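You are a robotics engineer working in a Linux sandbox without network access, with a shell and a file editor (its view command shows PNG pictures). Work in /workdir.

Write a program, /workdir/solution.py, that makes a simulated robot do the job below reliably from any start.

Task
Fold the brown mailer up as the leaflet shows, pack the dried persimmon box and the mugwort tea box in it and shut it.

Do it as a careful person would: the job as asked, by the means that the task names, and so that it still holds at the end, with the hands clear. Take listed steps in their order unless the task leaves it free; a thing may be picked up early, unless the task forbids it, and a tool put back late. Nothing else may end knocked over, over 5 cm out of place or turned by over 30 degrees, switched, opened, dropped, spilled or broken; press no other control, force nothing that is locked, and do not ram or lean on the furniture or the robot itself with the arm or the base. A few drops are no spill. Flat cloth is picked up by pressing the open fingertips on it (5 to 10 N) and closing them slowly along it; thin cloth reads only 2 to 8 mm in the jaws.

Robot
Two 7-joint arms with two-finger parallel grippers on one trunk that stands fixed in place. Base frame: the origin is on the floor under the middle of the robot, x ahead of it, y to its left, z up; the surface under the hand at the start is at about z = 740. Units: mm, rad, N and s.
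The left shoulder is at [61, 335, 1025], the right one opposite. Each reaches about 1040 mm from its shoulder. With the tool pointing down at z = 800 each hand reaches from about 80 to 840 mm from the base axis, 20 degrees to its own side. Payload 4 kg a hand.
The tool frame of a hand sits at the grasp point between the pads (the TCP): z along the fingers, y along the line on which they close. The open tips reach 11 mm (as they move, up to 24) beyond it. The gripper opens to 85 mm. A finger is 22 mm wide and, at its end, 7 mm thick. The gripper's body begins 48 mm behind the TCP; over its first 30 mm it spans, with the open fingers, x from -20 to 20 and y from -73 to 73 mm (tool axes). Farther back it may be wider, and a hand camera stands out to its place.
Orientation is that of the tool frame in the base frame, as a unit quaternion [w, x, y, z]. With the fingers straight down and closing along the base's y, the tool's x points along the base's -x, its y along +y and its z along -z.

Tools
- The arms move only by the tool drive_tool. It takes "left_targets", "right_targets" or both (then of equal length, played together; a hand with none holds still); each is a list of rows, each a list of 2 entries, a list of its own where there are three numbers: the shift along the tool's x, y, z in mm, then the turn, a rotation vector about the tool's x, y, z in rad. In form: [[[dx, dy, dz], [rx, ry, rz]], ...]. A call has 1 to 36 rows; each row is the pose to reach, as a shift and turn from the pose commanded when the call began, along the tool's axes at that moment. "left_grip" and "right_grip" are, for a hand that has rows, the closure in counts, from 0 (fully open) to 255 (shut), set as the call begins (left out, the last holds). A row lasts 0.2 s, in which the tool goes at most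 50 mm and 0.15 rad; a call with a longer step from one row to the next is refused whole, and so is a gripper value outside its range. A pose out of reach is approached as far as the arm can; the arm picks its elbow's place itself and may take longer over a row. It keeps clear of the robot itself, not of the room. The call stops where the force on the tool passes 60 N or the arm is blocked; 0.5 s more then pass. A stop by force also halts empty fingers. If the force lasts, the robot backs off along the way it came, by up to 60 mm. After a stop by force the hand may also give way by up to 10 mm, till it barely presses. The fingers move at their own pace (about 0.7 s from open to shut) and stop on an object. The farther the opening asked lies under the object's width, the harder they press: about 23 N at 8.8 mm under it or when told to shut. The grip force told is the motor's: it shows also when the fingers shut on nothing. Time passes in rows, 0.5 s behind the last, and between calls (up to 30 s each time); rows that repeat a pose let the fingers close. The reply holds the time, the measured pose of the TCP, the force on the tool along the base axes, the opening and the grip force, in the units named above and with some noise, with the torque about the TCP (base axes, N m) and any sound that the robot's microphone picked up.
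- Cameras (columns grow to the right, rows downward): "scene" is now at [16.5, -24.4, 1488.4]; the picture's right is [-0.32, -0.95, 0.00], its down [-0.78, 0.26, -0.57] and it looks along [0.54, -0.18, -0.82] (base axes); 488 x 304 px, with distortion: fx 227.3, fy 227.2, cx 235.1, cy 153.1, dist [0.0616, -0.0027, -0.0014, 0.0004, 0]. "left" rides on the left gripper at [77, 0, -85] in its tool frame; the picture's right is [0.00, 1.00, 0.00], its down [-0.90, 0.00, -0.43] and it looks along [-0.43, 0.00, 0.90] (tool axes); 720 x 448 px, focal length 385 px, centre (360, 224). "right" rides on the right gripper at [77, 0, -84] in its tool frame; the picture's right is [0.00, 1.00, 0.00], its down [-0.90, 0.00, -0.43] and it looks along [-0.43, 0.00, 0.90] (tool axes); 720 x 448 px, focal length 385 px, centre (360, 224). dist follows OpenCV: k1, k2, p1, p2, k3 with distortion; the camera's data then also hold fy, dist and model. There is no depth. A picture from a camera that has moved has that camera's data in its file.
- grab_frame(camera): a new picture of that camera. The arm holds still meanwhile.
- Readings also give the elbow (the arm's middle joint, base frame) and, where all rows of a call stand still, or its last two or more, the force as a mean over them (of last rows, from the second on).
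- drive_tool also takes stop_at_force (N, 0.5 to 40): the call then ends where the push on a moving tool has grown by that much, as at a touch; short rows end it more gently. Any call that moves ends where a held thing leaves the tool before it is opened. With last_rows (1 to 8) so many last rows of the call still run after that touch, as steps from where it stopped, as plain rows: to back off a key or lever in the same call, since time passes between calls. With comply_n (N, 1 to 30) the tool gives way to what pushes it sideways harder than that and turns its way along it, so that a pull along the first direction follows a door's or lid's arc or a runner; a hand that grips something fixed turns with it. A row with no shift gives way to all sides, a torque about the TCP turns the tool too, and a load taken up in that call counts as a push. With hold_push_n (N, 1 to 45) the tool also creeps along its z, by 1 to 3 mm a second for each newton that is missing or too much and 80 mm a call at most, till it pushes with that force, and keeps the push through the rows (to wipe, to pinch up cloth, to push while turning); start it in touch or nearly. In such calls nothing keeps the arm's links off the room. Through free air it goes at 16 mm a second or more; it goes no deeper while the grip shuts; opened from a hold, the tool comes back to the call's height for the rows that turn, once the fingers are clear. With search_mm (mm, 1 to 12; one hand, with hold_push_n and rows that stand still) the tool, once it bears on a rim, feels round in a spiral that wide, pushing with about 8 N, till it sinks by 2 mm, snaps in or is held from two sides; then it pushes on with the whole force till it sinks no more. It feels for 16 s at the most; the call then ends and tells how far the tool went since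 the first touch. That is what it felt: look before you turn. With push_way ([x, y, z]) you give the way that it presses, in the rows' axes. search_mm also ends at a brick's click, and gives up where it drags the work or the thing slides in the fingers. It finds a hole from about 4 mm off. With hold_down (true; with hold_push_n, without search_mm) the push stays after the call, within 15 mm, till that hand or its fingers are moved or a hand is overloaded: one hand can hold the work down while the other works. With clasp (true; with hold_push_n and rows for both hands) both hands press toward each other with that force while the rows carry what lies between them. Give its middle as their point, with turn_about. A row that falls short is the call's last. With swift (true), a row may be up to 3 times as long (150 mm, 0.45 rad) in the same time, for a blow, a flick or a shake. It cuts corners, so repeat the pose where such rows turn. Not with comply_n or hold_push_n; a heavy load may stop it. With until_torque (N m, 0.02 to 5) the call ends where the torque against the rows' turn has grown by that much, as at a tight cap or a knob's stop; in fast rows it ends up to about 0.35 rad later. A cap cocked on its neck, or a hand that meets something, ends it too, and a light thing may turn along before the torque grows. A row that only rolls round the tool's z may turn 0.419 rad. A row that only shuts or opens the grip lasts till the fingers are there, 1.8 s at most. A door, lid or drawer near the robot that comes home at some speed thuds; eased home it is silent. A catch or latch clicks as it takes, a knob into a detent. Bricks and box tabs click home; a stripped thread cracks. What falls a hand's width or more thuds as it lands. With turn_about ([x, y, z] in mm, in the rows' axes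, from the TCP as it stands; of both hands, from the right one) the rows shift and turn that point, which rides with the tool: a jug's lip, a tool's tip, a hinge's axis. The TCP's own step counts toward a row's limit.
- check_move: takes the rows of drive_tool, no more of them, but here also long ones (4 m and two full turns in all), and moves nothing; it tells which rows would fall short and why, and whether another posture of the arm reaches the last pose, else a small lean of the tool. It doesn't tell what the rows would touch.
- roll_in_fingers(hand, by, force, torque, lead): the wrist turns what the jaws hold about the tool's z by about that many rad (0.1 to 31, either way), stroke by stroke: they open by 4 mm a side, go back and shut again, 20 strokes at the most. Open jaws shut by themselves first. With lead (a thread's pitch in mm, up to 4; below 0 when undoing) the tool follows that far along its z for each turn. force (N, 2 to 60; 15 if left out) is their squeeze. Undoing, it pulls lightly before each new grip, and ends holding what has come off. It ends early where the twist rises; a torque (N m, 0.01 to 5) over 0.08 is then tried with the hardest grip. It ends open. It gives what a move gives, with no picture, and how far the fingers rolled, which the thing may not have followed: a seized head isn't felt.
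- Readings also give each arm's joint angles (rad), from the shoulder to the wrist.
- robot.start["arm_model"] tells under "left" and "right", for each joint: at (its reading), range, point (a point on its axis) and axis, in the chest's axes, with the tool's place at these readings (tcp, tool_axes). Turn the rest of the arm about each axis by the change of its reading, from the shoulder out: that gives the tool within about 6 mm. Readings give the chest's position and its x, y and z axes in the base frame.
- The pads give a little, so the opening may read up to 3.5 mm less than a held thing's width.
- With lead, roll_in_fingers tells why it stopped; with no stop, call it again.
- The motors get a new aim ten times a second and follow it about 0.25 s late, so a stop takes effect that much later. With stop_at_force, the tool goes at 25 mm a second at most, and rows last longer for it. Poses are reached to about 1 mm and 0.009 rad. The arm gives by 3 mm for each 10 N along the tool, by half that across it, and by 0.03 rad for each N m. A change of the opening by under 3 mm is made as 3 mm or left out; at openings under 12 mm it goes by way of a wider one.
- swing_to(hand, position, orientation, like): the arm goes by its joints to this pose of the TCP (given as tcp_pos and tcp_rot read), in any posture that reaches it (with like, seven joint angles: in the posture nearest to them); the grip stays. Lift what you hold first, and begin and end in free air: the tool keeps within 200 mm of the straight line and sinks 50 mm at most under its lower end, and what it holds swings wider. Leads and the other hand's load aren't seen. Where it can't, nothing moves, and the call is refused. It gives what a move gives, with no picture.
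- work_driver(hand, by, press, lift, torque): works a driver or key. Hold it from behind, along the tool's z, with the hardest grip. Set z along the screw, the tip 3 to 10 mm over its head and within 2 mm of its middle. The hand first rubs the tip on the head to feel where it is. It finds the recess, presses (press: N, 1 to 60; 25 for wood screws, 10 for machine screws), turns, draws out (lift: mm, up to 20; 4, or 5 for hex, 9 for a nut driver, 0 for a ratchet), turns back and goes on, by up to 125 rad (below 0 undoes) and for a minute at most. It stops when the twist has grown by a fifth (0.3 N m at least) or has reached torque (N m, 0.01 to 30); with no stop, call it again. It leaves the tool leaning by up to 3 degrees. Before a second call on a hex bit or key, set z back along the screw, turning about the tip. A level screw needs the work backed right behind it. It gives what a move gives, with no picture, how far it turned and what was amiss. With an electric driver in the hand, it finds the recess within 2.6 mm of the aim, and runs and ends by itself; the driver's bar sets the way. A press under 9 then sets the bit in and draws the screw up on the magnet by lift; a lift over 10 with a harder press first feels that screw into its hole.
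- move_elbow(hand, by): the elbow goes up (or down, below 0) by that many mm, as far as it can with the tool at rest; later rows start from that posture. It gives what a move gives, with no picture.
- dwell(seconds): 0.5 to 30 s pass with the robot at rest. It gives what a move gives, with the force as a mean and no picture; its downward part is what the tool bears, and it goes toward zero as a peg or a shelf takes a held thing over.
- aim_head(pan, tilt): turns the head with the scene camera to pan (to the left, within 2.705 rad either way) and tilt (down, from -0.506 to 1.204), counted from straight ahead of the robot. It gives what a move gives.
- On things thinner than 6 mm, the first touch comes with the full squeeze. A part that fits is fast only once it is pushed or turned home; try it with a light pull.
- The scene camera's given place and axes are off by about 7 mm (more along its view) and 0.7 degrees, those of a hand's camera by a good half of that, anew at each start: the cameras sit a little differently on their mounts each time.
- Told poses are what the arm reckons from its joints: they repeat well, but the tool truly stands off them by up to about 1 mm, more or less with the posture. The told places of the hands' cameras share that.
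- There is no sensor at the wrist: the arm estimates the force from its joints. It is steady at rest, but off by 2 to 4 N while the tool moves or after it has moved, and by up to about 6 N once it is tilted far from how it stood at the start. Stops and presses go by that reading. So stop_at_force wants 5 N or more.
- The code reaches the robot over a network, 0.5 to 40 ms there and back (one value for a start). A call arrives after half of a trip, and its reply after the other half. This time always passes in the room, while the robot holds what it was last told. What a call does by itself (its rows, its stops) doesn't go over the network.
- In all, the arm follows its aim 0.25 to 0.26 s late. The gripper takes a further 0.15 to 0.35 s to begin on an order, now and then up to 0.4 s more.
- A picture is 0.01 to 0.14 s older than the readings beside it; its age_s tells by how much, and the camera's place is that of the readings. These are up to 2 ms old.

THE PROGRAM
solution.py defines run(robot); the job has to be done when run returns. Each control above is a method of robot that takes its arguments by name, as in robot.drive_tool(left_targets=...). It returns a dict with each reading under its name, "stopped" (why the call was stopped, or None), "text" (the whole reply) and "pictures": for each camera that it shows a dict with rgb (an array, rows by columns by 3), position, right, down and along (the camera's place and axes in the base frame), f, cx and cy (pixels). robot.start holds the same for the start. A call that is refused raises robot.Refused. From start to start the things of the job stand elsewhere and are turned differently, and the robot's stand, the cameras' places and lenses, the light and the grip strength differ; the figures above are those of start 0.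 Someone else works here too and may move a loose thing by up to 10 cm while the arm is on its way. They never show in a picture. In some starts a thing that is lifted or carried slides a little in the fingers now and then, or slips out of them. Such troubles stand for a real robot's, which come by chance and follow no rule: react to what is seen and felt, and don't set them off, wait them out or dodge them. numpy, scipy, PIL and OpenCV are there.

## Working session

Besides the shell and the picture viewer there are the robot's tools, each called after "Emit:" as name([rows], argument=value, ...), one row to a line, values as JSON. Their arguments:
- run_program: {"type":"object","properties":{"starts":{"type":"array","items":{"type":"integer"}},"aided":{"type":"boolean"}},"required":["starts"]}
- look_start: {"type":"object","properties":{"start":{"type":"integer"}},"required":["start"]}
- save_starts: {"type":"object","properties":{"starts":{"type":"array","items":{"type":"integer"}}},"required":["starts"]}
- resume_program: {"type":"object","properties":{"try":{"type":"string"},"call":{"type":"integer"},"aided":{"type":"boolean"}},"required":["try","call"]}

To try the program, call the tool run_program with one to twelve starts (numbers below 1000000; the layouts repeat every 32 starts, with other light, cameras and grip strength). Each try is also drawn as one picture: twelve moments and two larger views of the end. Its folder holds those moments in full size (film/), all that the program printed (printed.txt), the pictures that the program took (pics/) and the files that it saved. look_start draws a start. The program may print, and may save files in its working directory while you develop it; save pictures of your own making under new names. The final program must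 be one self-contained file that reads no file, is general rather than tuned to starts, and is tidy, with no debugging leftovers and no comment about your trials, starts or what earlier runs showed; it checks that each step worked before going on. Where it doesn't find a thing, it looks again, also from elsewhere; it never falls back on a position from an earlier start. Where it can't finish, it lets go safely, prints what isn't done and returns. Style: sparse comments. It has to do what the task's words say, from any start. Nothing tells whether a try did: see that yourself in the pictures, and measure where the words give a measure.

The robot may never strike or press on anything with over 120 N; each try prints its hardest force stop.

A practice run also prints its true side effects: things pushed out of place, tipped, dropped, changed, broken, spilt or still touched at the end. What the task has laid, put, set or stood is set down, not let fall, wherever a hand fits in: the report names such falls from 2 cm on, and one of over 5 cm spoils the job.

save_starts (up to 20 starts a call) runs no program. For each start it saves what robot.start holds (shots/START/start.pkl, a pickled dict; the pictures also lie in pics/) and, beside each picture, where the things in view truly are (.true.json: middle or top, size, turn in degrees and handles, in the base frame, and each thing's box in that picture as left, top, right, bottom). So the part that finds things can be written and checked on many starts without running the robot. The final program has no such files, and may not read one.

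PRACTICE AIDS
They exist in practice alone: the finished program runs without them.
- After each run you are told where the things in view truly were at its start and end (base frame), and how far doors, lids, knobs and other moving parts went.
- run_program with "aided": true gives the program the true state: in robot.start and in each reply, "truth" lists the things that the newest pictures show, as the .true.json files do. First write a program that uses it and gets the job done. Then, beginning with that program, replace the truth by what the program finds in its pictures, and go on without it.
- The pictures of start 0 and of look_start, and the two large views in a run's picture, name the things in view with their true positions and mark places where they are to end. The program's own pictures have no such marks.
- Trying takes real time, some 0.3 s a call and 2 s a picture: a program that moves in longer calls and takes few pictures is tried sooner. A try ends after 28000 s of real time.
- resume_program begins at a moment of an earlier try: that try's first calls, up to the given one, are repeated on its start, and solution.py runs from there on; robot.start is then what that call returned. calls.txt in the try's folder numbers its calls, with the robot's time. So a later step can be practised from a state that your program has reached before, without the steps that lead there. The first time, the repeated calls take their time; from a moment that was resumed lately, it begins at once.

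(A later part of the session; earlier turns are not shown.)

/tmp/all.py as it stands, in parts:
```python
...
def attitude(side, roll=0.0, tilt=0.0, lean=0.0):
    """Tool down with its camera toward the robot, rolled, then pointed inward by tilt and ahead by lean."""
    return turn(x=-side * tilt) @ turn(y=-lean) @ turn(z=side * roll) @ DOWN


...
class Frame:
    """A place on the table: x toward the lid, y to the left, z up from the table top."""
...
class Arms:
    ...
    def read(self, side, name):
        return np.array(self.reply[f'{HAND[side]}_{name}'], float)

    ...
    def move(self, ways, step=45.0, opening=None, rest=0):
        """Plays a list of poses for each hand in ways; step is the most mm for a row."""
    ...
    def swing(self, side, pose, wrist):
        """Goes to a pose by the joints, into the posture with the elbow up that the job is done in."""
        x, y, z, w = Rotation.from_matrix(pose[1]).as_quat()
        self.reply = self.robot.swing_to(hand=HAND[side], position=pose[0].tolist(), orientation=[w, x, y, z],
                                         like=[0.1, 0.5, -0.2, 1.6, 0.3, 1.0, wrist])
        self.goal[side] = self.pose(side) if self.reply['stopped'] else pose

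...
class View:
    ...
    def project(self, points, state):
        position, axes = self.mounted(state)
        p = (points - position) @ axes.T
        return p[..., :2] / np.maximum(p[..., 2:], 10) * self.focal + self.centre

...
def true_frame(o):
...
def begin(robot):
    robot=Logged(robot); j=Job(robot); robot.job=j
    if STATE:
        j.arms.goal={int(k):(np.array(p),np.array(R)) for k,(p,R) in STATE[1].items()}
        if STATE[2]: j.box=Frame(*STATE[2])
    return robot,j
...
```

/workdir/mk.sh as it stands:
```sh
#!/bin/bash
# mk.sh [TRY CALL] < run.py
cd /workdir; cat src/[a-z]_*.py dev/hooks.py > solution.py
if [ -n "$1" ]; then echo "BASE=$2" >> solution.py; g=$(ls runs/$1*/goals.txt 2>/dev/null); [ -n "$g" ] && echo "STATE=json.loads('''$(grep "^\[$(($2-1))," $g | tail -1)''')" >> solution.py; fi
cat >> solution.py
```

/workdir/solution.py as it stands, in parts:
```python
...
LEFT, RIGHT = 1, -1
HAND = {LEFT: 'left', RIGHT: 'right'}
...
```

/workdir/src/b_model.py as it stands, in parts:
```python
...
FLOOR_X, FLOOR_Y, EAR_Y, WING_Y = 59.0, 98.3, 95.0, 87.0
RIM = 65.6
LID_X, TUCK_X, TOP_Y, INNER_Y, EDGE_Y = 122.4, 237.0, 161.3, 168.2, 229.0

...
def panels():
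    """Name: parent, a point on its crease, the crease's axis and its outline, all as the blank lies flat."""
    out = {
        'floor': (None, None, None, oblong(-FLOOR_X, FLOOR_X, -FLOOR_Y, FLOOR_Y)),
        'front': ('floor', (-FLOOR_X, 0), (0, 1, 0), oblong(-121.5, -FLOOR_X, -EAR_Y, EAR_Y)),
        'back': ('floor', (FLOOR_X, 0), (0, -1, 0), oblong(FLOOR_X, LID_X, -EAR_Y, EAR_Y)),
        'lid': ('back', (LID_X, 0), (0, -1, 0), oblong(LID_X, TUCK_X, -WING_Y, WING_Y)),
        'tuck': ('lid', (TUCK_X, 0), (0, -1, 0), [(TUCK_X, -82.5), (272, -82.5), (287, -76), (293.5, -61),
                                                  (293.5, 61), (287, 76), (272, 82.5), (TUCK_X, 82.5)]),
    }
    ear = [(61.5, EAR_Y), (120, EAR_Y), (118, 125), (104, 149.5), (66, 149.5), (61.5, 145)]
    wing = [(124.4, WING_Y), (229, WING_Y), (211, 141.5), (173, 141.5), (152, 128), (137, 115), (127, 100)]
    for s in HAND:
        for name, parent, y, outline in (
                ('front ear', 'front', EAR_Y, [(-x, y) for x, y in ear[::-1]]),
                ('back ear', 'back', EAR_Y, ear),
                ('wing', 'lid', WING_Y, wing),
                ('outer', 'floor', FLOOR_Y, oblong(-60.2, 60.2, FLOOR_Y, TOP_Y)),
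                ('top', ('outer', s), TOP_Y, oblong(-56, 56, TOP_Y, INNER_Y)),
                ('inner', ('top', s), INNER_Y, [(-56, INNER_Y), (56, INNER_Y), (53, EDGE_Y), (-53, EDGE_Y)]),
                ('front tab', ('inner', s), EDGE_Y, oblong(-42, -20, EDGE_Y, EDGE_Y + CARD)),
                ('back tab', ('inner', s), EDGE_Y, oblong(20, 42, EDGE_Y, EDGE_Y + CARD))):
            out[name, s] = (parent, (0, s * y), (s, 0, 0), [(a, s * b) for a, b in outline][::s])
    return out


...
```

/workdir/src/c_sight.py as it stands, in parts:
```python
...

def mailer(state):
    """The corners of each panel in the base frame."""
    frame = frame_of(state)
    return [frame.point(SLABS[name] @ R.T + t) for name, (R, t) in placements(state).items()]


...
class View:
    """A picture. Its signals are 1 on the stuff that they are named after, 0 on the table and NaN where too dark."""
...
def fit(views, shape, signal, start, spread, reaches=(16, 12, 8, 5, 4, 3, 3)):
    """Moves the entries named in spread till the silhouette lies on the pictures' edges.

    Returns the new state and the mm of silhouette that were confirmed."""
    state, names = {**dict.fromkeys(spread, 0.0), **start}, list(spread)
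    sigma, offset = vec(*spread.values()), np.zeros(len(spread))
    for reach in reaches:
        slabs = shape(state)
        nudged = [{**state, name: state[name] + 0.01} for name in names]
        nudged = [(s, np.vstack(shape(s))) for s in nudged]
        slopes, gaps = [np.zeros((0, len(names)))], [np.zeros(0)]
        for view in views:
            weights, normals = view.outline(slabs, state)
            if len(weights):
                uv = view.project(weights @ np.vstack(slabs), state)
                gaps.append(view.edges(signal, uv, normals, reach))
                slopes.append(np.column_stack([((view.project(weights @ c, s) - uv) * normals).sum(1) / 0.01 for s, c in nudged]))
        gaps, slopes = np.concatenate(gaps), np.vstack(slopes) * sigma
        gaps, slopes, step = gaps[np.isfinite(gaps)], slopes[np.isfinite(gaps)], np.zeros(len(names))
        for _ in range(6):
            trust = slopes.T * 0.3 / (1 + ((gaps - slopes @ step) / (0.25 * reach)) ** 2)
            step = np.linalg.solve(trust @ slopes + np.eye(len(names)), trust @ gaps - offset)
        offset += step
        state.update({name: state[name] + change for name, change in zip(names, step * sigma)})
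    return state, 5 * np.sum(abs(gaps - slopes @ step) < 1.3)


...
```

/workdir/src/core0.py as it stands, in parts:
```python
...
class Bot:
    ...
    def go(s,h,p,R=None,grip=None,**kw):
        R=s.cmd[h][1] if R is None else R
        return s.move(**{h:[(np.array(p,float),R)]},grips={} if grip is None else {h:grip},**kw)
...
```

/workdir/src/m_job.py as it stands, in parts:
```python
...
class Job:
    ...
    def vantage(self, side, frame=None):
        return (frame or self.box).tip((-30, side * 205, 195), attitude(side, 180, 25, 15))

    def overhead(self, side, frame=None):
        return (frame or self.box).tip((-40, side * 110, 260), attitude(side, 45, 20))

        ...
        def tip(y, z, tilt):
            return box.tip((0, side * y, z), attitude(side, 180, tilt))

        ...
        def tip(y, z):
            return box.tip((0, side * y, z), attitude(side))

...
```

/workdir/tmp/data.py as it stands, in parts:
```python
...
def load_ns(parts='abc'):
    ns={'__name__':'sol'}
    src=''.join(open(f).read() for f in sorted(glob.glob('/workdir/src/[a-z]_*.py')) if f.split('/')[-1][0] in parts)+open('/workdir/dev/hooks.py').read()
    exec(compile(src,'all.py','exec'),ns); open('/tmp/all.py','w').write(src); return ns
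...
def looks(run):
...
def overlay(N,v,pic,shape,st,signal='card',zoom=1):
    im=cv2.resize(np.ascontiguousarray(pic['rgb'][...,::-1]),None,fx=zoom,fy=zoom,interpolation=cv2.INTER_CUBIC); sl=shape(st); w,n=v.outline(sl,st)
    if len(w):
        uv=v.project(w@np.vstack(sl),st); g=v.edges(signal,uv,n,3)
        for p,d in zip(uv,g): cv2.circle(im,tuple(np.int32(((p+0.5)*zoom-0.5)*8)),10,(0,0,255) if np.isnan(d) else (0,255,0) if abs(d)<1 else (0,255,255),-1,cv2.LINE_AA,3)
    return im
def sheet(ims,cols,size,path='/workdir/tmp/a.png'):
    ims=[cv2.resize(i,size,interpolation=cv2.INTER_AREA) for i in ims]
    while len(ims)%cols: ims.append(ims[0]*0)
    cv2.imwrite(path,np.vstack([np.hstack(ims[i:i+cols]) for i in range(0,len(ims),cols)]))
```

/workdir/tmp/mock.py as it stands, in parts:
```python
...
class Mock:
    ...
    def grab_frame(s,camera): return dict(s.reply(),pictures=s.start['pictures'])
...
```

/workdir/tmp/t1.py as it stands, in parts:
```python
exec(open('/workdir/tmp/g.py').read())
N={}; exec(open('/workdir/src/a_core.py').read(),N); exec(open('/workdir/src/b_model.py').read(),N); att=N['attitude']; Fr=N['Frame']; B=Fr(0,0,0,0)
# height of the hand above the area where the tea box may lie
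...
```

```bash
cd /workdir; python3 - <<'E'
p='/workdir/src/b_model.py'; s=open(p).read()
s=s.replace("168.2, 229.0","168.2, 228.8").replace("(120, EAR_Y), (118, 125), (104, 149.5)","(119.6, EAR_Y), (117.6, 125), (103.7, 149.5)")
s=s.replace("(211, 141.5), (173, 141.5), (152, 128), (137, 115), (127, 100)","(211.4, 140.5), (173, 140.5), (152.4, 127.4), (137.4, 114.5), (127.3, 100)").replace("293.5","293")
open(p,'w').write(s)
p='/workdir/src/c_sight.py'; s=open(p).read()
s=s.replace("slopes.T * 0.3 /","slopes.T * TRUST /").replace("def mailer(","TRUST = 0.3\n\n\ndef mailer(",1)
open(p,'w').write(s)
E
cat > tmp/v5.py <<'E'
import sys,time; sys.path.insert(0,'/workdir/tmp')
from data import *
N=load_ns(); globals().update({k:v for k,v in N.items() if not k.startswith('__')})
np.set_printoptions(precision=2,suppress=True,linewidth=170)
for run in ('049_start3','049_start5','049_start25','049_start12'):
  L=looks(run); T=true_frame(L[0]); V=[View(d['camera'],d['pic']) for d in L[:4]]
  for tr in(0.3,0.05,0.01):
    N['TRUST']=tr
    st=dict(x=T.origin[0]+3,y=T.origin[1]-4,yaw=T.yaw+1)
    sp=dict(x=20,y=20,yaw=5); sp.update({(c,i):s for c in('left','right') for i,s in enumerate((2.5,2.5,8,.3,.3,.3))})
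    st,mm=fit(V,mailer,'card',st,sp); out=[np.array([st['x']-T.origin[0],st['y']-T.origin[1],st['yaw']-T.yaw])]
    for step in('raise_back','hold_floor'):
        d=[d for d in L if d['step']==step][0]; F=true_frame(d); N['TRUST']=0.3
        s2,_=fit([View(d['camera'],d['pic'])],mailer,'card',{**st,**d['true'],'x':F.origin[0]+2,'y':F.origin[1],'yaw':F.yaw},dict(x=20,y=20,yaw=5,back=3,lid=3,front=3))
        out.append(np.array([s2['x']-F.origin[0],s2['y']-F.origin[1],s2['yaw']-F.yaw]))
    print(run,tr,*out,mm)
E
python3 tmp/v5.py
```

```text
049_start3 0.3 [0.13 0.67 0.04] [-0.09 -0.24  0.02] [-0.41  0.62 -0.03] 3930
049_start3 0.05 [ 0.12  0.61 -0.17] [-0.01 -0.16 -0.19] [-0.56  0.49 -0.25] 3960
049_start3 0.01 [ 0.28  0.47 -0.31] [ 0.09 -0.1  -0.31] [-0.28  0.19 -0.4 ] 3760
049_start5 0.3 [ 0.59  0.3  -0.16] [-0.41  0.17  0.04] [ 0.39  0.45 -0.2 ] 3565
049_start5 0.05 [ 0.58  0.32 -0.18] [-0.45  0.27  0.01] [ 0.34  0.44 -0.22] 3565
049_start5 0.01 [ 0.6   0.29 -0.22] [-1.07  0.65  0.08] [ 0.25  0.56 -0.24] 2905
049_start25 0.3 [-0.33 -0.09  0.58] [-0.77  0.62  0.6 ] [-0.41  0.16  0.37] 4195
049_start25 0.05 [-0.42 -0.33  0.21] [-0.27  0.11  0.24] [-0.59  0.   -0.02] 4015
049_start25 0.01 [ 0.58 -0.42  0.  ] [-0.3  -0.69  0.12] [ 0.77  0.17 -0.31] 3395
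049_start12 0.3 [-0.54 -1.35 -0.37] [-1.23 -0.73 -0.41] [-0.7  -3.1  -0.24] 3365
049_start12 0.05 [-1.   -1.16  0.1 ] [-1.88 -0.58  0.08] [-0.72 -2.64  0.13] 3110
049_start12 0.01 [-1.35 -1.42  0.32] [-2.44 -0.72  0.34] [-0.03 -2.93  0.19] 2915
```

```bash
cd /workdir; cat > tmp/v6.py <<'E'
import sys,time; sys.path.insert(0,'/workdir/tmp')
from data import *
N=load_ns(); globals().update({k:v for k,v in N.items() if not k.startswith('__')})
np.set_printoptions(precision=2,suppress=True,linewidth=170)
ims=[]
for run in sys.argv[1:]:
  L=[d for d in looks(run) if d['step'] in('survey','square_up','raise_back','raise_front','hold_floor')]
  for d in sorted(L,key=lambda d:d['camera']):
    F=true_frame(L[0] if d['step']=='survey' else d); c=d['camera']; v=View(c,d['pic'])
    sp={(c,i):s for i,s in enumerate((8,8,12,1,1,1))}
    if d['step'] not in('survey','square_up'): sp.update(back=3,lid=3,front=3)
    st,mm=fit([v],mailer,'card',{**d['true'],'x':F.origin[0],'y':F.origin[1],'yaw':F.yaw},sp)
    off=np.array([st[c,i] for i in range(6)]); print(run,d['n'],c,d['step'],off,mm,'age',d['pic']['age_s'],'shift at box px',v.project(F.origin,st)-v.project(F.origin,{}))
    if d['step']=='hold_floor': ims.append(overlay(N,v,d['pic'],mailer,st))
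sheet(ims,2,(720,448))
E
python3 tmp/v6.py 049_start12 049_start5
```

```text
049_start12 4 left survey [-2.75 -1.99 -2.28  0.44  0.23 -0.  ] 760 age 0.029 shift at box px [ 3.91 -0.82]
049_start12 7 left survey [ 1.29 -2.04 -1.76  0.62  0.27 -0.04] 1000 age 0.034 shift at box px [ 0.59 -1.96]
049_start12 77 left hold_floor [-0.44  1.28 -2.78 -0.01  0.59 -0.15] 430 age 0.044 shift at box px [ 3.82 -1.2 ]
049_start12 5 right survey [-1.13  0.63  3.76 -0.22 -0.   -0.43] 895 age 0.053 shift at box px [ 0.82 -0.14]
049_start12 8 right survey [-2.62  0.66  3.19 -0.48  0.05 -0.38] 805 age 0.026 shift at box px [1.9  2.82]
049_start12 14 right square_up [-2.06  0.06  3.46 -0.5  -0.02 -0.27] 695 age 0.031 shift at box px [0.81 3.15]
049_start12 20 right square_up [-2.18  0.47  3.36 -0.48  0.04 -0.34] 725 age 0.039 shift at box px [1.32 2.89]
049_start12 26 right square_up [-2.26 -0.21  3.17 -0.44  0.01 -0.27] 740 age 0.054 shift at box px [1.33 3.27]
049_start12 50 right raise_back [-2.91  1.34  2.74 -0.68 -0.08 -0.18] 665 age 0.026 shift at box px [1.6  3.16]
049_start12 57 right raise_front [-2.57  1.26  3.64 -0.63  0.06 -0.08] 715 age 0.043 shift at box px [2.12 2.62]
049_start5 4 left survey [ 0.03 -0.53 11.68 -0.08 -0.34  0.14] 710 age 0.044 shift at box px [ 0.86 -0.25]
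049_start5 7 left survey [ 1.15 -1.85 10.71 -0.08 -0.2   0.12] 975 age 0.016 shift at box px [-3.36  0.07]
049_start5 71 left hold_floor [ 2.25  1.74 10.65 -0.44 -0.04  0.07] 435 age 0.03 shift at box px [ 0.25 -0.16]
049_start5 5 right survey [ 2.12 -3.6  13.03 -0.12 -0.43  0.11] 1100 age 0.019 shift at box px [-3.67  1.83]
049_start5 8 right survey [ 4.11 -2.49 13.31 -0.24 -0.29  0.12] 755 age 0.048 shift at box px [-9.86  1.99]
049_start5 14 right square_up [ 3.74 -2.93 13.07 -0.29 -0.34  0.12] 740 age 0.03 shift at box px [-9.99  2.38]
049_start5 20 right square_up [ 3.83 -2.73 13.1  -0.27 -0.33  0.05] 735 age 0.018 shift at box px [-9.9   2.51]
049_start5 44 right raise_back [ 2.88 -1.18 12.71 -0.55 -0.44  0.05] 635 age 0.048 shift at box px [-9.4   2.87]
049_start5 51 right raise_front [ 2.83 -1.87 12.32 -0.45 -0.47  0.22] 625 age 0.035 shift at box px [-9.27  2.44]
```

```bash
cd /workdir; cat > run4.py <<'E'
def run(robot):
    robot,self=begin(robot); arms=self.arms
    self.box=true_frame(arms.reply); place=Frame(*self.box.origin[:2],0)
    park=lambda s:place.tip((60,s*330,230),attitude(s,270))
    arms.swing(RIGHT,park(RIGHT),-1.2); arms.swing(LEFT,park(LEFT),-1.6)
    arms.move({side:[arms.goal[side]] for side in HAND},opening={LEFT:0,RIGHT:0})
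    for s in HAND:
        robot.grab_frame(camera=HAND[s])
        for pose in (place.tip((-10,s*40,240),attitude(s,270,10)),self.vantage(s,place),place.tip((100,s*205,215),attitude(s,180,25,5)),place.tip((0,s*20,230),attitude(s,150)),self.overhead(s,place),place.tip((20,s*40,230),attitude(s,10))):
            arms.go(s,pose,rest=1); robot.grab_frame(camera=HAND[s])
        if s==LEFT: arms.go(s,place.tip((0,s*330,230),attitude(s,90)))
E
./mk.sh < run4.py; python3 tmp/mock.py 12
```

```text
swing right [-0.07  0.64  0.03  1.11 -0.02  1.39 -1.48] 0.0
swing left [ 0.07  0.64 -0.02  1.11  0.01  1.39 -1.66] 0.0
calls 30 time 37
```

Emit:
run_program(starts=[12,0,1,6,9,16,19,26], aided=true)

```text
start 12: the program ran to its end; ended at 59 s after 30 calls; force stops 0; side effects: none; picture: runs/053_start12/film.png
truly, at the start (base frame, mm): brown mailer middle [559.0, -45.0, 741.0], turned -124.0 degrees; dried persimmon box middle [678.0, 280.0, 750.0], turned -89.0 degrees; brown mailer inside top [563.0, -47.0, 743.0], turned -124.0 degrees; mugwort tea box middle [679.0, -375.0, 749.0], turned -91.0 degrees; brown mailer left front ear middle [552.0, 105.0, 741.0], turned to -0.0 degrees (shut 90.0, open 0.0); brown mailer left outer wall middle [631.0, 63.0, 741.0], turned to -0.0 degrees (shut 90.0, open 0.0); brown mailer left wall top middle [651.0, 92.0, 741.0], turned to 0.0 degrees (shut 90.0, open 0.0); brown mailer front wall middle [484.0, 5.0, 741.0], turned to 0.0 degrees (shut 90.0, open 0.0); brown mailer left inner wall middle [670.0, 121.0, 741.0], turned to 0.0 degrees (shut 90.0, open 0.0); brown mailer right wall top middle [468.0, -182.0, 741.0], turned to -0.0 degrees (shut 90.0, open 0.0); brown mailer right inner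 wall middle [449.0, -211.0, 741.0], turned to 0.0 degrees (shut 90.0, open 0.0); brown mailer right outer wall middle [487.0, -153.0, 741.0], turned to -0.0 degrees (shut 90.0, open 0.0); brown mailer right back ear middle [567.0, -195.0, 741.0], turned to 0.0 degrees (shut 90.0, open 0.0); brown mailer right front ear middle [418.0, -97.0, 741.0], turned to -0.0 degrees (shut 90.0, open 0.0); brown mailer left back ear middle [701.0, 6.0, 741.0], turned to 0.0 degrees (shut 90.0, open 0.0); brown mailer right lid wing middle [648.0, -237.0, 741.0], turned to 0.0 degrees (shut 90.0, open 0.0)
truly, at the end (base frame, mm): brown mailer middle [559.0, -45.0, 741.0], turned -124.0 degrees; dried persimmon box middle [678.0, 280.0, 750.0], turned -89.0 degrees; brown mailer inside top [563.0, -47.0, 743.0], turned -124.0 degrees; mugwort tea box middle [679.0, -375.0, 749.0], turned -91.0 degrees; brown mailer back wall middle [635.0, -95.0, 741.0], turned to -0.0 degrees (shut 90.0, open 0.0); brown mailer right back ear middle [567.0, -195.0, 741.0], turned to 0.0 degrees (shut 90.0, open 0.0); brown mailer right outer wall middle [487.0, -153.0, 741.0], turned to -0.0 degrees (shut 90.0, open 0.0); brown mailer front wall middle [484.0, 5.0, 741.0], turned to 0.0 degrees (shut 90.0, open 0.0); brown mailer lid middle [709.0, -144.0, 741.0], turned to -0.0 degrees (shut 90.0, open 0.0); brown mailer right wall top middle [468.0, -182.0, 741.0], turned to -0.0 degrees (shut 90.0, open 0.0); brown mailer left back ear middle [701.0, 6.0, 741.0], turned to 0.0 degrees (shut 90.0, open 0.0); brown mailer left outer wall middle [631.0, 63.0, 741.0], turned to -0.0 degrees (shut 90.0, open 0.0); brown mailer right front ear middle [418.0, -97.0, 741.0], turned to -0.0 degrees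 (shut 90.0, open 0.0); brown mailer right lid wing middle [648.0, -237.0, 741.0], turned to 0.0 degrees (shut 90.0, open 0.0); brown mailer left front ear middle [552.0, 105.0, 741.0], turned to -0.0 degrees (shut 90.0, open 0.0); brown mailer right inner wall middle [449.0, -211.0, 741.0], turned to 0.0 degrees (shut 90.0, open 0.0)
truly, parts that move: brown mailer left front ear turns from 90 (shut) to 0 (open) degrees: -0 at the start, -0 to -0 on the way, -0 at the end; brown mailer left outer wall turns from 90 (shut) to 0 (open) degrees: -0 at the start, -0 to -0 on the way, -0 at the end; brown mailer left wall top turns from 90 (shut) to 0 (open) degrees: 0 at the start, 0 to 0 on the way, 0 at the end; brown mailer front wall turns from 90 (shut) to 0 (open) degrees: 0 at the start, 0 to 0 on the way, 0 at the end; brown mailer left inner wall turns from 90 (shut) to 0 (open) degrees: 0 at the start, 0 to 0 on the way, 0 at the end; brown mailer right wall top turns from 90 (shut) to 0 (open) degrees: -0 at the start, -0 to -0 on the way, -0 at the end; brown mailer right inner wall turns from 90 (shut) to 0 (open) degrees: 0 at the start, 0 to 0 on the way, 0 at the end; brown mailer right outer wall turns from 90 (shut) to 0 (open) degrees: -0 at the start, -0 to -0 on the way, -0 at the end

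start 0: the program ran to its end; ended at 59 s after 30 calls; force stops 0; side effects: none; picture: runs/053_start0/film.png
truly, at the start (base frame, mm): brown mailer middle [563.0, -145.0, 741.0], turned -92.0 degrees; dried persimmon box middle [677.0, 229.0, 750.0], turned -89.0 degrees; brown mailer inside top [567.0, -145.0, 743.0], turned -92.0 degrees; mugwort tea box middle [677.0, -423.0, 749.0], turned -91.0 degrees; brown mailer left inner wall middle [569.0, 54.0, 741.0], turned to 0.0 degrees (shut 90.0, open 0.0); brown mailer left wall top middle [568.0, 20.0, 741.0], turned to 0.0 degrees (shut 90.0, open 0.0); brown mailer left outer wall middle [567.0, -15.0, 741.0], turned to -0.0 degrees (shut 90.0, open 0.0); brown mailer left front ear middle [477.0, -21.0, 741.0], turned to -0.0 degrees (shut 90.0, open 0.0); brown mailer right front ear middle [470.0, -263.0, 741.0], turned to -0.0 degrees (shut 90.0, open 0.0); brown mailer left back ear middle [656.0, -26.0, 741.0], turned to 0.0 degrees (shut 90.0, open 0.0); brown mailer right outer wall middle [559.0, -275.0, 741.0], turned to -0.0 degrees (shut 90.0, open 0.0); brown mailer right wall top middle [558.0, -310.0, 741.0], turned to 0.0 degrees (shut 90.0, open 0.0); brown mailer right inner wall middle [557.0, -344.0, 741.0], turned to 0.0 degrees (shut 90.0, open 0.0); brown mailer front wall middle [473.0, -142.0, 741.0], turned to 0.0 degrees (shut 90.0, open 0.0); brown mailer right back ear middle [649.0, -269.0, 741.0], turned to 0.0 degrees (shut 90.0, open 0.0); brown mailer left lid wing middle [746.0, -40.0, 741.0], turned to 0.0 degrees (shut 90.0, open 0.0)
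truly, at the end (base frame, mm): brown mailer middle [563.0, -145.0, 741.0], turned -92.0 degrees; dried persimmon box middle [677.0, 229.0, 750.0], turned -89.0 degrees; brown mailer inside top [567.0, -145.0, 743.0], turned -92.0 degrees; mugwort tea box middle [677.0, -423.0, 749.0], turned -91.0 degrees; brown mailer back wall middle [654.0, -148.0, 741.0], turned to -0.0 degrees (shut 90.0, open 0.0); brown mailer right outer wall middle [559.0, -275.0, 741.0], turned to -0.0 degrees (shut 90.0, open 0.0); brown mailer right back ear middle [649.0, -269.0, 741.0], turned to 0.0 degrees (shut 90.0, open 0.0); brown mailer front wall middle [473.0, -142.0, 741.0], turned to 0.0 degrees (shut 90.0, open 0.0); brown mailer right wall top middle [558.0, -310.0, 741.0], turned to 0.0 degrees (shut 90.0, open 0.0); brown mailer left inner wall middle [569.0, 54.0, 741.0], turned to 0.0 degrees (shut 90.0, open 0.0); brown mailer right front ear middle [470.0, -263.0, 741.0], turned to -0.0 degrees (shut 90.0, open 0.0); brown mailer right inner wall middle [557.0, -344.0, 741.0], turned to 0.0 degrees (shut 90.0, open 0.0); brown mailer lid middle [742.0, -150.0, 741.0], turned to -0.0 degrees (shut 90.0, open 0.0); brown mailer left wall top middle [568.0, 20.0, 741.0], turned to 0.0 degrees (shut 90.0, open 0.0); brown mailer left outer wall middle [567.0, -15.0, 741.0], turned to -0.0 degrees (shut 90.0, open 0.0); brown mailer left back ear middle [656.0, -26.0, 741.0], turned to 0.0 degrees (shut 90.0, open 0.0)
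truly, parts that move: brown mailer left inner wall turns from 90 (shut) to 0 (open) degrees: 0 at the start, 0 to 0 on the way, 0 at the end; brown mailer left wall top turns from 90 (shut) to 0 (open) degrees: 0 at the start, 0 to 0 on the way, 0 at the end; brown mailer left outer wall turns from 90 (shut) to 0 (open) degrees: -0 at the start, -0 to -0 on the way, -0 at the end; brown mailer left front ear turns from 90 (shut) to 0 (open) degrees: -0 at the start, -0 to -0 on the way, -0 at the end; brown mailer right front ear turns from 90 (shut) to 0 (open) degrees: -0 at the start, -0 to -0 on the way, -0 at the end; brown mailer left back ear turns from 90 (shut) to 0 (open) degrees: 0 at the start, 0 to 0 on the way, 0 at the end; brown mailer right outer wall turns from 90 (shut) to 0 (open) degrees: -0 at the start, -0 to -0 on the way, -0 at the end; brown mailer right wall top turns from 90 (shut) to 0 (open) degrees: 0 at the start, 0 to 0 on the way, 0 at the end

start 1: the program ran to its end; ended at 58 s after 30 calls; force stops 0; side effects: none; picture: runs/053_start1/film.png
truly, at the start (base frame, mm): brown mailer middle [608.0, 72.0, 741.0], turned -121.0 degrees; dried persimmon box middle [676.0, 381.0, 750.0], turned -89.0 degrees; brown mailer inside top [611.0, 70.0, 743.0], turned -121.0 degrees; mugwort tea box middle [678.0, -265.0, 749.0], turned -93.0 degrees; brown mailer right inner wall middle [505.0, -98.0, 741.0], turned to 0.0 degrees (shut 90.0, open 0.0); brown mailer right wall top middle [522.0, -69.0, 741.0], turned to 0.0 degrees (shut 90.0, open 0.0); brown mailer left front ear middle [595.0, 222.0, 741.0], turned to -0.0 degrees (shut 90.0, open 0.0); brown mailer right outer wall middle [541.0,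 -39.0, 741.0], turned to -0.0 degrees (shut 90.0, open 0.0); brown mailer right front ear middle [469.0, 15.0, 741.0], turned to -0.0 degrees (shut 90.0, open 0.0); brown mailer front wall middle [531.0, 119.0, 741.0], turned to 0.0 degrees (shut 90.0, open 0.0); brown mailer right back ear middle [621.0, -78.0, 741.0], turned to 0.0 degrees (shut 90.0, open 0.0); brown mailer left outer wall middle [675.0, 183.0, 741.0], turned to -0.0 degrees (shut 90.0, open 0.0); brown mailer left wall top middle [693.0, 213.0, 741.0], turned to 0.0 degrees (shut 90.0, open 0.0); brown mailer left inner wall middle [711.0, 242.0, 741.0], turned to 0.0 degrees (shut 90.0, open 0.0); brown mailer right lid wing middle [705.0, -116.0, 741.0], turned to 0.0 degrees (shut 90.0, open 0.0); brown mailer back wall middle [685.0, 25.0, 741.0], turned to -0.0 degrees (shut 90.0, open 0.0)
truly, at the end (base frame, mm): brown mailer middle [608.0, 72.0, 741.0], turned -121.0 degrees; dried persimmon box middle [676.0, 381.0, 750.0], turned -89.0 degrees; brown mailer inside top [611.0, 70.0, 743.0], turned -121.0 degrees; mugwort tea box middle [678.0, -265.0, 749.0], turned -93.0 degrees; brown mailer back wall middle [685.0, 25.0, 741.0], turned to -0.0 degrees (shut 90.0, open 0.0); brown mailer right back ear middle [621.0, -78.0, 741.0], turned to 0.0 degrees (shut 90.0, open 0.0); brown mailer right outer wall middle [541.0, -39.0, 741.0], turned to -0.0 degrees (shut 90.0, open 0.0); brown mailer front wall middle [531.0, 119.0, 741.0], turned to 0.0 degrees (shut 90.0, open 0.0); brown mailer lid middle [761.0, -21.0, 741.0], turned to -0.0 degrees (shut 90.0, open 0.0); brown mailer right wall top middle [522.0, -69.0, 741.0], turned to 0.0 degrees (shut 90.0, open 0.0); brown mailer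 left back ear middle [747.0, 129.0, 741.0], turned to 0.0 degrees (shut 90.0, open 0.0); brown mailer left outer wall middle [675.0, 183.0, 741.0], turned to -0.0 degrees (shut 90.0, open 0.0); brown mailer right front ear middle [469.0, 15.0, 741.0], turned to -0.0 degrees (shut 90.0, open 0.0); brown mailer right lid wing middle [705.0, -116.0, 741.0], turned to 0.0 degrees (shut 90.0, open 0.0); brown mailer right inner wall middle [505.0, -98.0, 741.0], turned to 0.0 degrees (shut 90.0, open 0.0); brown mailer left front ear middle [595.0, 222.0, 741.0], turned to -0.0 degrees (shut 90.0, open 0.0)
truly, parts that move: brown mailer right inner wall turns from 90 (shut) to 0 (open) degrees: 0 at the start, 0 to 0 on the way, 0 at the end; brown mailer right wall top turns from 90 (shut) to 0 (open) degrees: 0 at the start, 0 to 0 on the way, 0 at the end; brown mailer left front ear turns from 90 (shut) to 0 (open) degrees: -0 at the start, -0 to -0 on the way, -0 at the end; brown mailer right outer wall turns from 90 (shut) to 0 (open) degrees: -0 at the start, -0 to -0 on the way, -0 at the end; brown mailer right front ear turns from 90 (shut) to 0 (open) degrees: -0 at the start, -0 to -0 on the way, -0 at the end; brown mailer front wall turns from 90 (shut) to 0 (open) degrees: 0 at the start, 0 to 0 on the way, 0 at the end; brown mailer right back ear turns from 90 (shut) to 0 (open) degrees: 0 at the start, 0 to 0 on the way, 0 at the end; brown mailer left outer wall turns from 90 (shut) to 0 (open) degrees: -0 at the start, -0 to -0 on the way, -0 at the end

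start 6: the program crashed; ended at 30 s after 11 calls; force stops 0; side effects: none; picture: runs/053_start6/film.png
truly, at the start (base frame, mm): brown mailer middle [598.0, -186.0, 741.0], turned -99.0 degrees; dried persimmon box middle [730.0, 195.0, 750.0], turned -90.0 degrees; brown mailer inside top [602.0, -187.0, 743.0], turned -99.0 degrees; mugwort tea box middle [730.0, -475.0, 749.0], turned -90.0 degrees; brown mailer right inner wall middle [567.0, -383.0, 741.0], turned to 0.0 degrees (shut 90.0, open 0.0); brown mailer right wall top middle [572.0, -349.0, 741.0], turned to 0.0 degrees (shut 90.0, open 0.0); brown mailer right front ear middle [491.0, -292.0, 741.0], turned to -0.0 degrees (shut 90.0, open 0.0); brown mailer right outer wall middle [578.0, -315.0, 741.0], turned to -0.0 degrees (shut 90.0, open 0.0); brown mailer left inner wall middle [629.0, 10.0, 741.0], turned to 0.0 degrees (shut 90.0, open 0.0); brown mailer left wall top middle [624.0, -24.0, 741.0], turned to 0.0 degrees (shut 90.0, open 0.0); brown mailer left front ear middle [529.0, -53.0, 741.0], turned to -0.0 degrees (shut 90.0, open 0.0); brown mailer left outer wall middle [618.0, -58.0, 741.0], turned to -0.0 degrees (shut 90.0, open 0.0); brown mailer right back ear middle [667.0, -320.0, 741.0], turned to 0.0 degrees (shut 90.0, open 0.0); brown mailer front wall middle [509.0, -172.0, 741.0], turned to 0.0 degrees (shut 90.0, open 0.0); brown mailer left back ear middle [705.0, -81.0, 741.0], turned to 0.0 degrees (shut 90.0, open 0.0); brown mailer back wall middle [688.0, -201.0, 741.0], turned to -0.0 degrees (shut 90.0, open 0.0)
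truly, at the end (base frame, mm): brown mailer middle [598.0, -186.0, 741.0], turned -99.0 degrees; dried persimmon box middle [730.0, 195.0, 750.0], turned -90.0 degrees; brown mailer inside top [602.0, -187.0, 743.0], turned -99.0 degrees; mugwort tea box middle [730.0, -475.0, 749.0], turned -90.0 degrees; brown mailer left outer wall middle [618.0, -58.0, 741.0], turned to -0.0 degrees (shut 90.0, open 0.0); brown mailer left wall top middle [624.0, -24.0, 741.0], turned to 0.0 degrees (shut 90.0, open 0.0); brown mailer left back ear middle [705.0, -81.0, 741.0], turned to 0.0 degrees (shut 90.0, open 0.0); brown mailer left inner wall middle [629.0, 10.0, 741.0], turned to 0.0 degrees (shut 90.0, open 0.0); brown mailer left front ear middle [529.0, -53.0, 741.0], turned to -0.0 degrees (shut 90.0, open 0.0); brown mailer back wall middle [688.0, -201.0, 741.0], turned to -0.0 degrees (shut 90.0, open 0.0); brown mailer front wall middle [509.0, -172.0, 741.0], turned to 0.0 degrees (shut 90.0, open 0.0); brown mailer left lid wing middle [793.0, -105.0, 741.0], turned to 0.0 degrees (shut 90.0, open 0.0); brown mailer right inner wall middle [567.0, -383.0, 741.0], turned to 0.0 degrees (shut 90.0, open 0.0); brown mailer lid middle [775.0, -214.0, 741.0], turned to -0.0 degrees (shut 90.0, open 0.0); brown mailer right wall top middle [572.0, -349.0, 741.0], turned to 0.0 degrees (shut 90.0, open 0.0); brown mailer right back ear middle [667.0, -320.0, 741.0], turned to 0.0 degrees (shut 90.0, open 0.0)
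truly, parts that move: brown mailer right inner wall turns from 90 (shut) to 0 (open) degrees: 0 at the start, 0 to 0 on the way, 0 at the end; brown mailer right wall top turns from 90 (shut) to 0 (open) degrees: 0 at the start, 0 to 0 on the way, 0 at the end; brown mailer right front ear turns from 90 (shut) to 0 (open) degrees: -0 at the start, -0 to -0 on the way, -0 at the end; brown mailer right outer wall turns from 90 (shut) to 0 (open) degrees: -0 at the start, -0 to -0 on the way, -0 at the end; brown mailer left inner wall turns from 90 (shut) to 0 (open) degrees: 0 at the start, 0 to 0 on the way, 0 at the end; brown mailer left wall top turns from 90 (shut) to 0 (open) degrees: 0 at the start, 0 to 0 on the way, 0 at the end; brown mailer left front ear turns from 90 (shut) to 0 (open) degrees: -0 at the start, -0 to -0 on the way, -0 at the end; brown mailer left outer wall turns from 90 (shut) to 0 (open) degrees: -0 at the start, -0 to -0 on the way, -0 at the end
Traceback (most recent call last):
  File "solution.py", line 864, in run
    arms.go(s,pose,rest=1); robot.grab_frame(camera=HAND[s])
    ~~~~~~~^^^^^^^^^^^^^^^
  File "solution.py", line 167, in go
    return self.move({side: way}, opening=None if opening is None else {side: opening}, **options)
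           ~~~~~~~~~^^^^^^^^^^^^^^^^^^^^^^^^^^^^^^^^^^^^^^^^^^^^^^^^^^^^^^^^^^^^^^^^^^^^^^^^^^^^^^
  File "solution.py", line 155, in move
    raise Failed(f'a move was stopped ({stopped})' if stopped else 'a pose is out of reach')
<run_path>.Failed: a pose is out of reach

start 9: the program ran to its end; ended at 59 s after 30 calls; force stops 0; side effects: none; picture: runs/053_start9/film.png
truly, at the start (base frame, mm): brown mailer middle [579.0, -48.0, 741.0], turned -100.0 degrees; dried persimmon box middle [648.0, 324.0, 750.0], turned -92.0 degrees; brown mailer inside top [582.0, -49.0, 743.0], turned -100.0 degrees; mugwort tea box middle [680.0, -375.0, 749.0], turned -90.0 degrees; brown mailer right inner wall middle [544.0, -244.0, 741.0], turned to 0.0 degrees (shut 90.0, open 0.0); brown mailer right wall top middle [550.0, -210.0, 741.0], turned to 0.0 degrees (shut 90.0, open 0.0); brown mailer right outer wall middle [556.0, -176.0, 741.0], turned to -0.0 degrees (shut 90.0, open 0.0); brown mailer right back ear middle [645.0, -183.0, 741.0], turned to 0.0 degrees (shut 90.0, open 0.0); brown mailer right front ear middle [470.0, -152.0, 741.0], turned to -0.0 degrees (shut 90.0, open 0.0); brown mailer right lid wing middle [737.0, -188.0, 741.0], turned to 0.0 degrees (shut 90.0, open 0.0); brown mailer left front ear middle [512.0, 87.0, 741.0], turned to -0.0 degrees (shut 90.0, open 0.0); brown mailer left inner wall middle [613.0, 148.0, 741.0], turned to 0.0 degrees (shut 90.0, open 0.0); brown mailer back wall middle [668.0, -64.0, 741.0], turned to -0.0 degrees (shut 90.0, open 0.0); brown mailer left wall top middle [607.0, 115.0, 741.0], turned to 0.0 degrees (shut 90.0, open 0.0); brown mailer front wall middle [490.0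, -32.0, 741.0], turned to 0.0 degrees (shut 90.0, open 0.0); brown mailer left outer wall middle [601.0, 80.0, 741.0], turned to -0.0 degrees (shut 90.0, open 0.0)
truly, at the end (base frame, mm): brown mailer middle [579.0, -48.0, 741.0], turned -100.0 degrees; dried persimmon box middle [648.0, 324.0, 750.0], turned -92.0 degrees; brown mailer inside top [582.0, -49.0, 743.0], turned -100.0 degrees; mugwort tea box middle [680.0, -375.0, 749.0], turned -90.0 degrees; brown mailer back wall middle [668.0, -64.0, 741.0], turned to -0.0 degrees (shut 90.0, open 0.0); brown mailer right outer wall middle [556.0, -176.0, 741.0], turned to -0.0 degrees (shut 90.0, open 0.0); brown mailer right back ear middle [645.0, -183.0, 741.0], turned to 0.0 degrees (shut 90.0, open 0.0); brown mailer front wall middle [490.0, -32.0, 741.0], turned to 0.0 degrees (shut 90.0, open 0.0); brown mailer right wall top middle [550.0, -210.0, 741.0], turned to 0.0 degrees (shut 90.0, open 0.0); brown mailer left inner wall middle [613.0, 148.0, 741.0], turned to 0.0 degrees (shut 90.0, open 0.0); brown mailer right front ear middle [470.0, -152.0, 741.0], turned to -0.0 degrees (shut 90.0, open 0.0); brown mailer lid middle [755.0, -79.0, 741.0], turned to -0.0 degrees (shut 90.0, open 0.0); brown mailer right inner wall middle [544.0, -244.0, 741.0], turned to 0.0 degrees (shut 90.0, open 0.0); brown mailer left outer wall middle [601.0, 80.0, 741.0], turned to -0.0 degrees (shut 90.0, open 0.0); brown mailer left back ear middle [687.0, 56.0, 741.0], turned to 0.0 degrees (shut 90.0, open 0.0); brown mailer left wall top middle [607.0, 115.0, 741.0], turned to 0.0 degrees (shut 90.0, open 0.0)
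truly, parts that move: brown mailer right inner wall turns from 90 (shut) to 0 (open) degrees: 0 at the start, 0 to 0 on the way, 0 at the end; brown mailer right wall top turns from 90 (shut) to 0 (open) degrees: 0 at the start, 0 to 0 on the way, 0 at the end; brown mailer right outer wall turns from 90 (shut) to 0 (open) degrees: -0 at the start, -0 to -0 on the way, -0 at the end; brown mailer right back ear turns from 90 (shut) to 0 (open) degrees: 0 at the start, 0 to 0 on the way, 0 at the end; brown mailer right front ear turns from 90 (shut) to 0 (open) degrees: -0 at the start, -0 to -0 on the way, -0 at the end; brown mailer right lid wing turns from 90 (shut) to 0 (open) degrees: 0 at the start, 0 to 0 on the way, 0 at the end; brown mailer left front ear turns from 90 (shut) to 0 (open) degrees: -0 at the start, -0 to -0 on the way, -0 at the end; brown mailer left inner wall turns from 90 (shut) to 0 (open) degrees: 0 at the start, 0 to 0 on the way, 0 at the end

start 16: the program ran to its end; ended at 40 s after 30 calls; force stops 0; side effects: none; picture: runs/053_start16/film.png
truly, at the start (base frame, mm): brown mailer middle [595.0, -3.0, 741.0], turned -111.0 degrees; dried persimmon box middle [725.0, 272.0, 750.0], turned -90.0 degrees; brown mailer inside top [599.0, -5.0, 743.0], turned -111.0 degrees; mugwort tea box middle [730.0, -375.0, 749.0], turned -90.0 degrees
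truly, at the end (base frame, mm): brown mailer middle [595.0, -3.0, 741.0], turned -111.0 degrees; dried persimmon box middle [725.0, 272.0, 750.0], turned -90.0 degrees; brown mailer inside top [599.0, -5.0, 743.0], turned -111.0 degrees; mugwort tea box middle [730.0, -375.0, 749.0], turned -90.0 degrees; brown mailer back wall middle [680.0, -36.0, 741.0], turned to -0.0 degrees (shut 90.0, open 0.0); brown mailer right outer wall middle [549.0, -125.0, 741.0], turned to -0.0 degrees (shut 90.0, open 0.0); brown mailer right back ear middle [635.0, -148.0, 741.0], turned to 0.0 degrees (shut 90.0, open 0.0); brown mailer front wall middle [511.0, 29.0, 741.0], turned to 0.0 degrees (shut 90.0, open 0.0); brown mailer right wall top middle [536.0, -158.0, 741.0], turned to 0.0 degrees (shut 90.0, open 0.0); brown mailer lid middle [763.0, -67.0, 741.0], turned to -0.0 degrees (shut 90.0, open 0.0); brown mailer right front ear middle [468.0, -85.0, 741.0], turned to -0.0 degrees (shut 90.0, open 0.0); brown mailer left inner wall middle [666.0, 183.0, 741.0], turned to 0.0 degrees (shut 90.0, open 0.0); brown mailer left back ear middle [721.0, 78.0, 741.0], turned to 0.0 degrees (shut 90.0, open 0.0); brown mailer left outer wall middle [641.0, 118.0, 741.0], turned to -0.0 degrees (shut 90.0, open 0.0); brown mailer right lid wing middle [724.0, -171.0, 741.0], turned to 0.0 degrees (shut 90.0, open 0.0); brown mailer right inner wall middle [524.0, -190.0, 741.0], turned to 0.0 degrees (shut 90.0, open 0.0)
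truly, parts that move: brown mailer right lid wing turns from 90 (shut) to 0 (open) degrees: 0 at the start, 0 to 0 on the way, 0 at the end; brown mailer right back ear turns from 90 (shut) to 0 (open) degrees: 0 at the start, 0 to 0 on the way, 0 at the end; brown mailer right inner wall turns from 90 (shut) to 0 (open) degrees: 0 at the start, 0 to 0 on the way, 0 at the end; brown mailer right wall top turns from 90 (shut) to 0 (open) degrees: 0 at the start, 0 to 0 on the way, 0 at the end; brown mailer right outer wall turns from 90 (shut) to 0 (open) degrees: -0 at the start, -0 to -0 on the way, -0 at the end; brown mailer lid turns from 90 (shut) to 0 (open) degrees: -0 at the start, -0 to -0 on the way, -0 at the end; brown mailer back wall turns from 90 (shut) to 0 (open) degrees: -0 at the start, -0 to -0 on the way, -0 at the end; brown mailer tuck flap turns from 90 (shut) to 0 (open) degrees: -0 at the start, -0 to -0 on the way, -0 at the end

start 19: the program ran to its end; ended at 59 s after 30 calls; force stops 0; side effects: none; picture: runs/053_start19/film.png
truly, at the start (base frame, mm): brown mailer middle [540.0, -86.0, 741.0], turned -61.0 degrees; dried persimmon box middle [680.0, 295.0, 750.0], turned -90.0 degrees; brown mailer inside top [544.0, -84.0, 743.0], turned -61.0 degrees; mugwort tea box middle [677.0, -364.0, 749.0], turned -92.0 degrees; brown mailer right front ear middle [522.0, -235.0, 741.0], turned to -0.0 degrees (shut 90.0, open 0.0); brown mailer right outer wall middle [604.0, -199.0, 741.0], turned to -0.0 degrees (shut 90.0, open 0.0); brown mailer right wall top middle [621.0, -230.0, 741.0], turned to 0.0 degrees (shut 90.0, open 0.0); brown mailer right inner wall middle [638.0, -260.0, 741.0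], turned to 0.0 degrees (shut 90.0, open 0.0); brown mailer front wall middle [462.0, -130.0, 741.0], turned to 0.0 degrees (shut 90.0, open 0.0); brown mailer left inner wall middle [443.0, 87.0, 741.0], turned to 0.0 degrees (shut 90.0, open 0.0); brown mailer right back ear middle [678.0, -148.0, 741.0], turned to 0.0 degrees (shut 90.0, open 0.0); brown mailer left back ear middle [558.0, 63.0, 741.0], turned to 0.0 degrees (shut 90.0, open 0.0); brown mailer left wall top middle [459.0, 58.0, 741.0], turned to 0.0 degrees (shut 90.0, open 0.0); brown mailer left lid wing middle [643.0, 99.0, 741.0], turned to 0.0 degrees (shut 90.0, open 0.0); brown mailer left outer wall middle [476.0, 27.0, 741.0], turned to -0.0 degrees (shut 90.0, open 0.0); brown mailer back wall middle [619.0, -42.0, 741.0], turned to -0.0 degrees (shut 90.0, open 0.0)
truly, at the end (base frame, mm): brown mailer middle [540.0, -86.0, 741.0], turned -61.0 degrees; dried persimmon box middle [680.0, 295.0, 750.0], turned -90.0 degrees; brown mailer inside top [544.0, -84.0, 743.0], turned -61.0 degrees; mugwort tea box middle [677.0, -364.0, 749.0], turned -92.0 degrees; brown mailer right outer wall middle [604.0, -199.0, 741.0], turned to -0.0 degrees (shut 90.0, open 0.0); brown mailer front wall middle [462.0, -130.0, 741.0], turned to 0.0 degrees (shut 90.0, open 0.0); brown mailer back wall middle [619.0, -42.0, 741.0], turned to -0.0 degrees (shut 90.0, open 0.0); brown mailer right front ear middle [522.0, -235.0, 741.0], turned to -0.0 degrees (shut 90.0, open 0.0); brown mailer right back ear middle [678.0, -148.0, 741.0], turned to 0.0 degrees (shut 90.0, open 0.0); brown mailer right wall top middle [621.0, -230.0, 741.0], turned to 0.0 degrees (shut 90.0, open 0.0); brown mailer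 right inner wall middle [638.0, -260.0, 741.0], turned to 0.0 degrees (shut 90.0, open 0.0); brown mailer left outer wall middle [476.0, 27.0, 741.0], turned to -0.0 degrees (shut 90.0, open 0.0); brown mailer left lid wing middle [643.0, 99.0, 741.0], turned to 0.0 degrees (shut 90.0, open 0.0); brown mailer left back ear middle [558.0, 63.0, 741.0], turned to 0.0 degrees (shut 90.0, open 0.0); brown mailer left inner wall middle [443.0, 87.0, 741.0], turned to 0.0 degrees (shut 90.0, open 0.0); brown mailer left front ear middle [403.0, -24.0, 741.0], turned to -0.0 degrees (shut 90.0, open 0.0)
truly, parts that move: brown mailer right front ear turns from 90 (shut) to 0 (open) degrees: -0 at the start, -0 to -0 on the way, -0 at the end; brown mailer right outer wall turns from 90 (shut) to 0 (open) degrees: -0 at the start, -0 to -0 on the way, -0 at the end; brown mailer right wall top turns from 90 (shut) to 0 (open) degrees: 0 at the start, 0 to 0 on the way, 0 at the end; brown mailer right inner wall turns from 90 (shut) to 0 (open) degrees: 0 at the start, 0 to 0 on the way, 0 at the end; brown mailer front wall turns from 90 (shut) to 0 (open) degrees: 0 at the start, 0 to 0 on the way, 0 at the end; brown mailer left inner wall turns from 90 (shut) to 0 (open) degrees: 0 at the start, 0 to 0 on the way, 0 at the end; brown mailer right back ear turns from 90 (shut) to 0 (open) degrees: 0 at the start, 0 to 0 on the way, 0 at the end; brown mailer left back ear turns from 90 (shut) to 0 (open) degrees: 0 at the start, 0 to 0 on the way, 0 at the end

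start 26: the program crashed; ended at 28 s after 11 calls; force stops 0; side effects: none; picture: runs/053_start26/film.png
truly, at the start (base frame, mm): brown mailer middle [600.0, -165.0, 741.0], turned -87.0 degrees; dried persimmon box middle [730.0, 228.0, 750.0], turned -90.0 degrees; brown mailer inside top [604.0, -164.0, 743.0], turned -87.0 degrees; mugwort tea box middle [730.0, -425.0, 749.0], turned -90.0 degrees; brown mailer left front ear middle [504.0, -49.0, 741.0], turned to -0.0 degrees (shut 90.0, open 0.0); brown mailer right front ear middle [519.0, -291.0, 741.0], turned to -0.0 degrees (shut 90.0, open 0.0); brown mailer right inner wall middle [612.0, -363.0, 741.0], turned to 0.0 degrees (shut 90.0, open 0.0); brown mailer right wall top middle [610.0, -329.0, 741.0], turned to 0.0 degrees (shut 90.0, open 0.0); brown mailer right outer wall middle [608.0, -294.0, 741.0], turned to -0.0 degrees (shut 90.0, open 0.0); brown mailer left inner wall middle [588.0, 34.0, 741.0], turned to 0.0 degrees (shut 90.0, open 0.0); brown mailer left wall top middle [590.0, 0.0, 741.0], turned to 0.0 degrees (shut 90.0, open 0.0); brown mailer left outer wall middle [592.0, -35.0, 741.0], turned to -0.0 degrees (shut 90.0, open 0.0); brown mailer front wall middle [510.0, -170.0, 741.0], turned to 0.0 degrees (shut 90.0, open 0.0); brown mailer right back ear middle [697.0, -280.0, 741.0], turned to 0.0 degrees (shut 90.0, open 0.0); brown mailer left back ear middle [682.0, -38.0, 741.0], turned to 0.0 degrees (shut 90.0, open 0.0); brown mailer back wall middle [691.0, -159.0, 741.0], turned to -0.0 degrees (shut 90.0, open 0.0)
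truly, at the end (base frame, mm): brown mailer middle [600.0, -165.0, 741.0], turned -87.0 degrees; dried persimmon box middle [730.0, 228.0, 750.0], turned -90.0 degrees; brown mailer inside top [604.0, -164.0, 743.0], turned -87.0 degrees; mugwort tea box middle [730.0, -425.0, 749.0], turned -90.0 degrees; brown mailer left outer wall middle [592.0, -35.0, 741.0], turned to -0.0 degrees (shut 90.0, open 0.0); brown mailer left back ear middle [682.0, -38.0, 741.0], turned to 0.0 degrees (shut 90.0, open 0.0); brown mailer back wall middle [691.0, -159.0, 741.0], turned to -0.0 degrees (shut 90.0, open 0.0); brown mailer left wall top middle [590.0, 0.0, 741.0], turned to 0.0 degrees (shut 90.0, open 0.0); brown mailer left front ear middle [504.0, -49.0, 741.0], turned to -0.0 degrees (shut 90.0, open 0.0); brown mailer left inner wall middle [588.0, 34.0, 741.0], turned to 0.0 degrees (shut 90.0, open 0.0); brown mailer front wall middle [510.0, -170.0, 741.0], turned to 0.0 degrees (shut 90.0, open 0.0); brown mailer right inner wall middle [612.0, -363.0, 741.0], turned to 0.0 degrees (shut 90.0, open 0.0); brown mailer left lid wing middle [773.0, -44.0, 741.0], turned to 0.0 degrees (shut 90.0, open 0.0); brown mailer lid middle [779.0, -154.0, 741.0], turned to -0.0 degrees (shut 90.0, open 0.0); brown mailer right wall top middle [610.0, -329.0, 741.0], turned to 0.0 degrees (shut 90.0, open 0.0); brown mailer right back ear middle [697.0, -280.0, 741.0], turned to 0.0 degrees (shut 90.0, open 0.0)
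truly, parts that move: brown mailer left front ear turns from 90 (shut) to 0 (open) degrees: -0 at the start, -0 to -0 on the way, -0 at the end; brown mailer right front ear turns from 90 (shut) to 0 (open) degrees: -0 at the start, -0 to -0 on the way, -0 at the end; brown mailer right inner wall turns from 90 (shut) to 0 (open) degrees: 0 at the start, 0 to 0 on the way, 0 at the end; brown mailer right wall top turns from 90 (shut) to 0 (open) degrees: 0 at the start, 0 to 0 on the way, 0 at the end; brown mailer right outer wall turns from 90 (shut) to 0 (open) degrees: -0 at the start, -0 to -0 on the way, -0 at the end; brown mailer left inner wall turns from 90 (shut) to 0 (open) degrees: 0 at the start, 0 to 0 on the way, 0 at the end; brown mailer left wall top turns from 90 (shut) to 0 (open) degrees: 0 at the start, 0 to 0 on the way, 0 at the end; brown mailer left outer wall turns from 90 (shut) to 0 (open) degrees: -0 at the start, -0 to -0 on the way, -0 at the end
Traceback (most recent call last):
  File "solution.py", line 864, in run
    arms.go(s,pose,rest=1); robot.grab_frame(camera=HAND[s])
    ~~~~~~~^^^^^^^^^^^^^^^
  File "solution.py", line 167, in go
    return self.move({side: way}, opening=None if opening is None else {side: opening}, **options)
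           ~~~~~~~~~^^^^^^^^^^^^^^^^^^^^^^^^^^^^^^^^^^^^^^^^^^^^^^^^^^^^^^^^^^^^^^^^^^^^^^^^^^^^^^
  File "solution.py", line 155, in move
    raise Failed(f'a move was stopped ({stopped})' if stopped else 'a pose is out of reach')
<run_path>.Failed: a pose is out of reach
```

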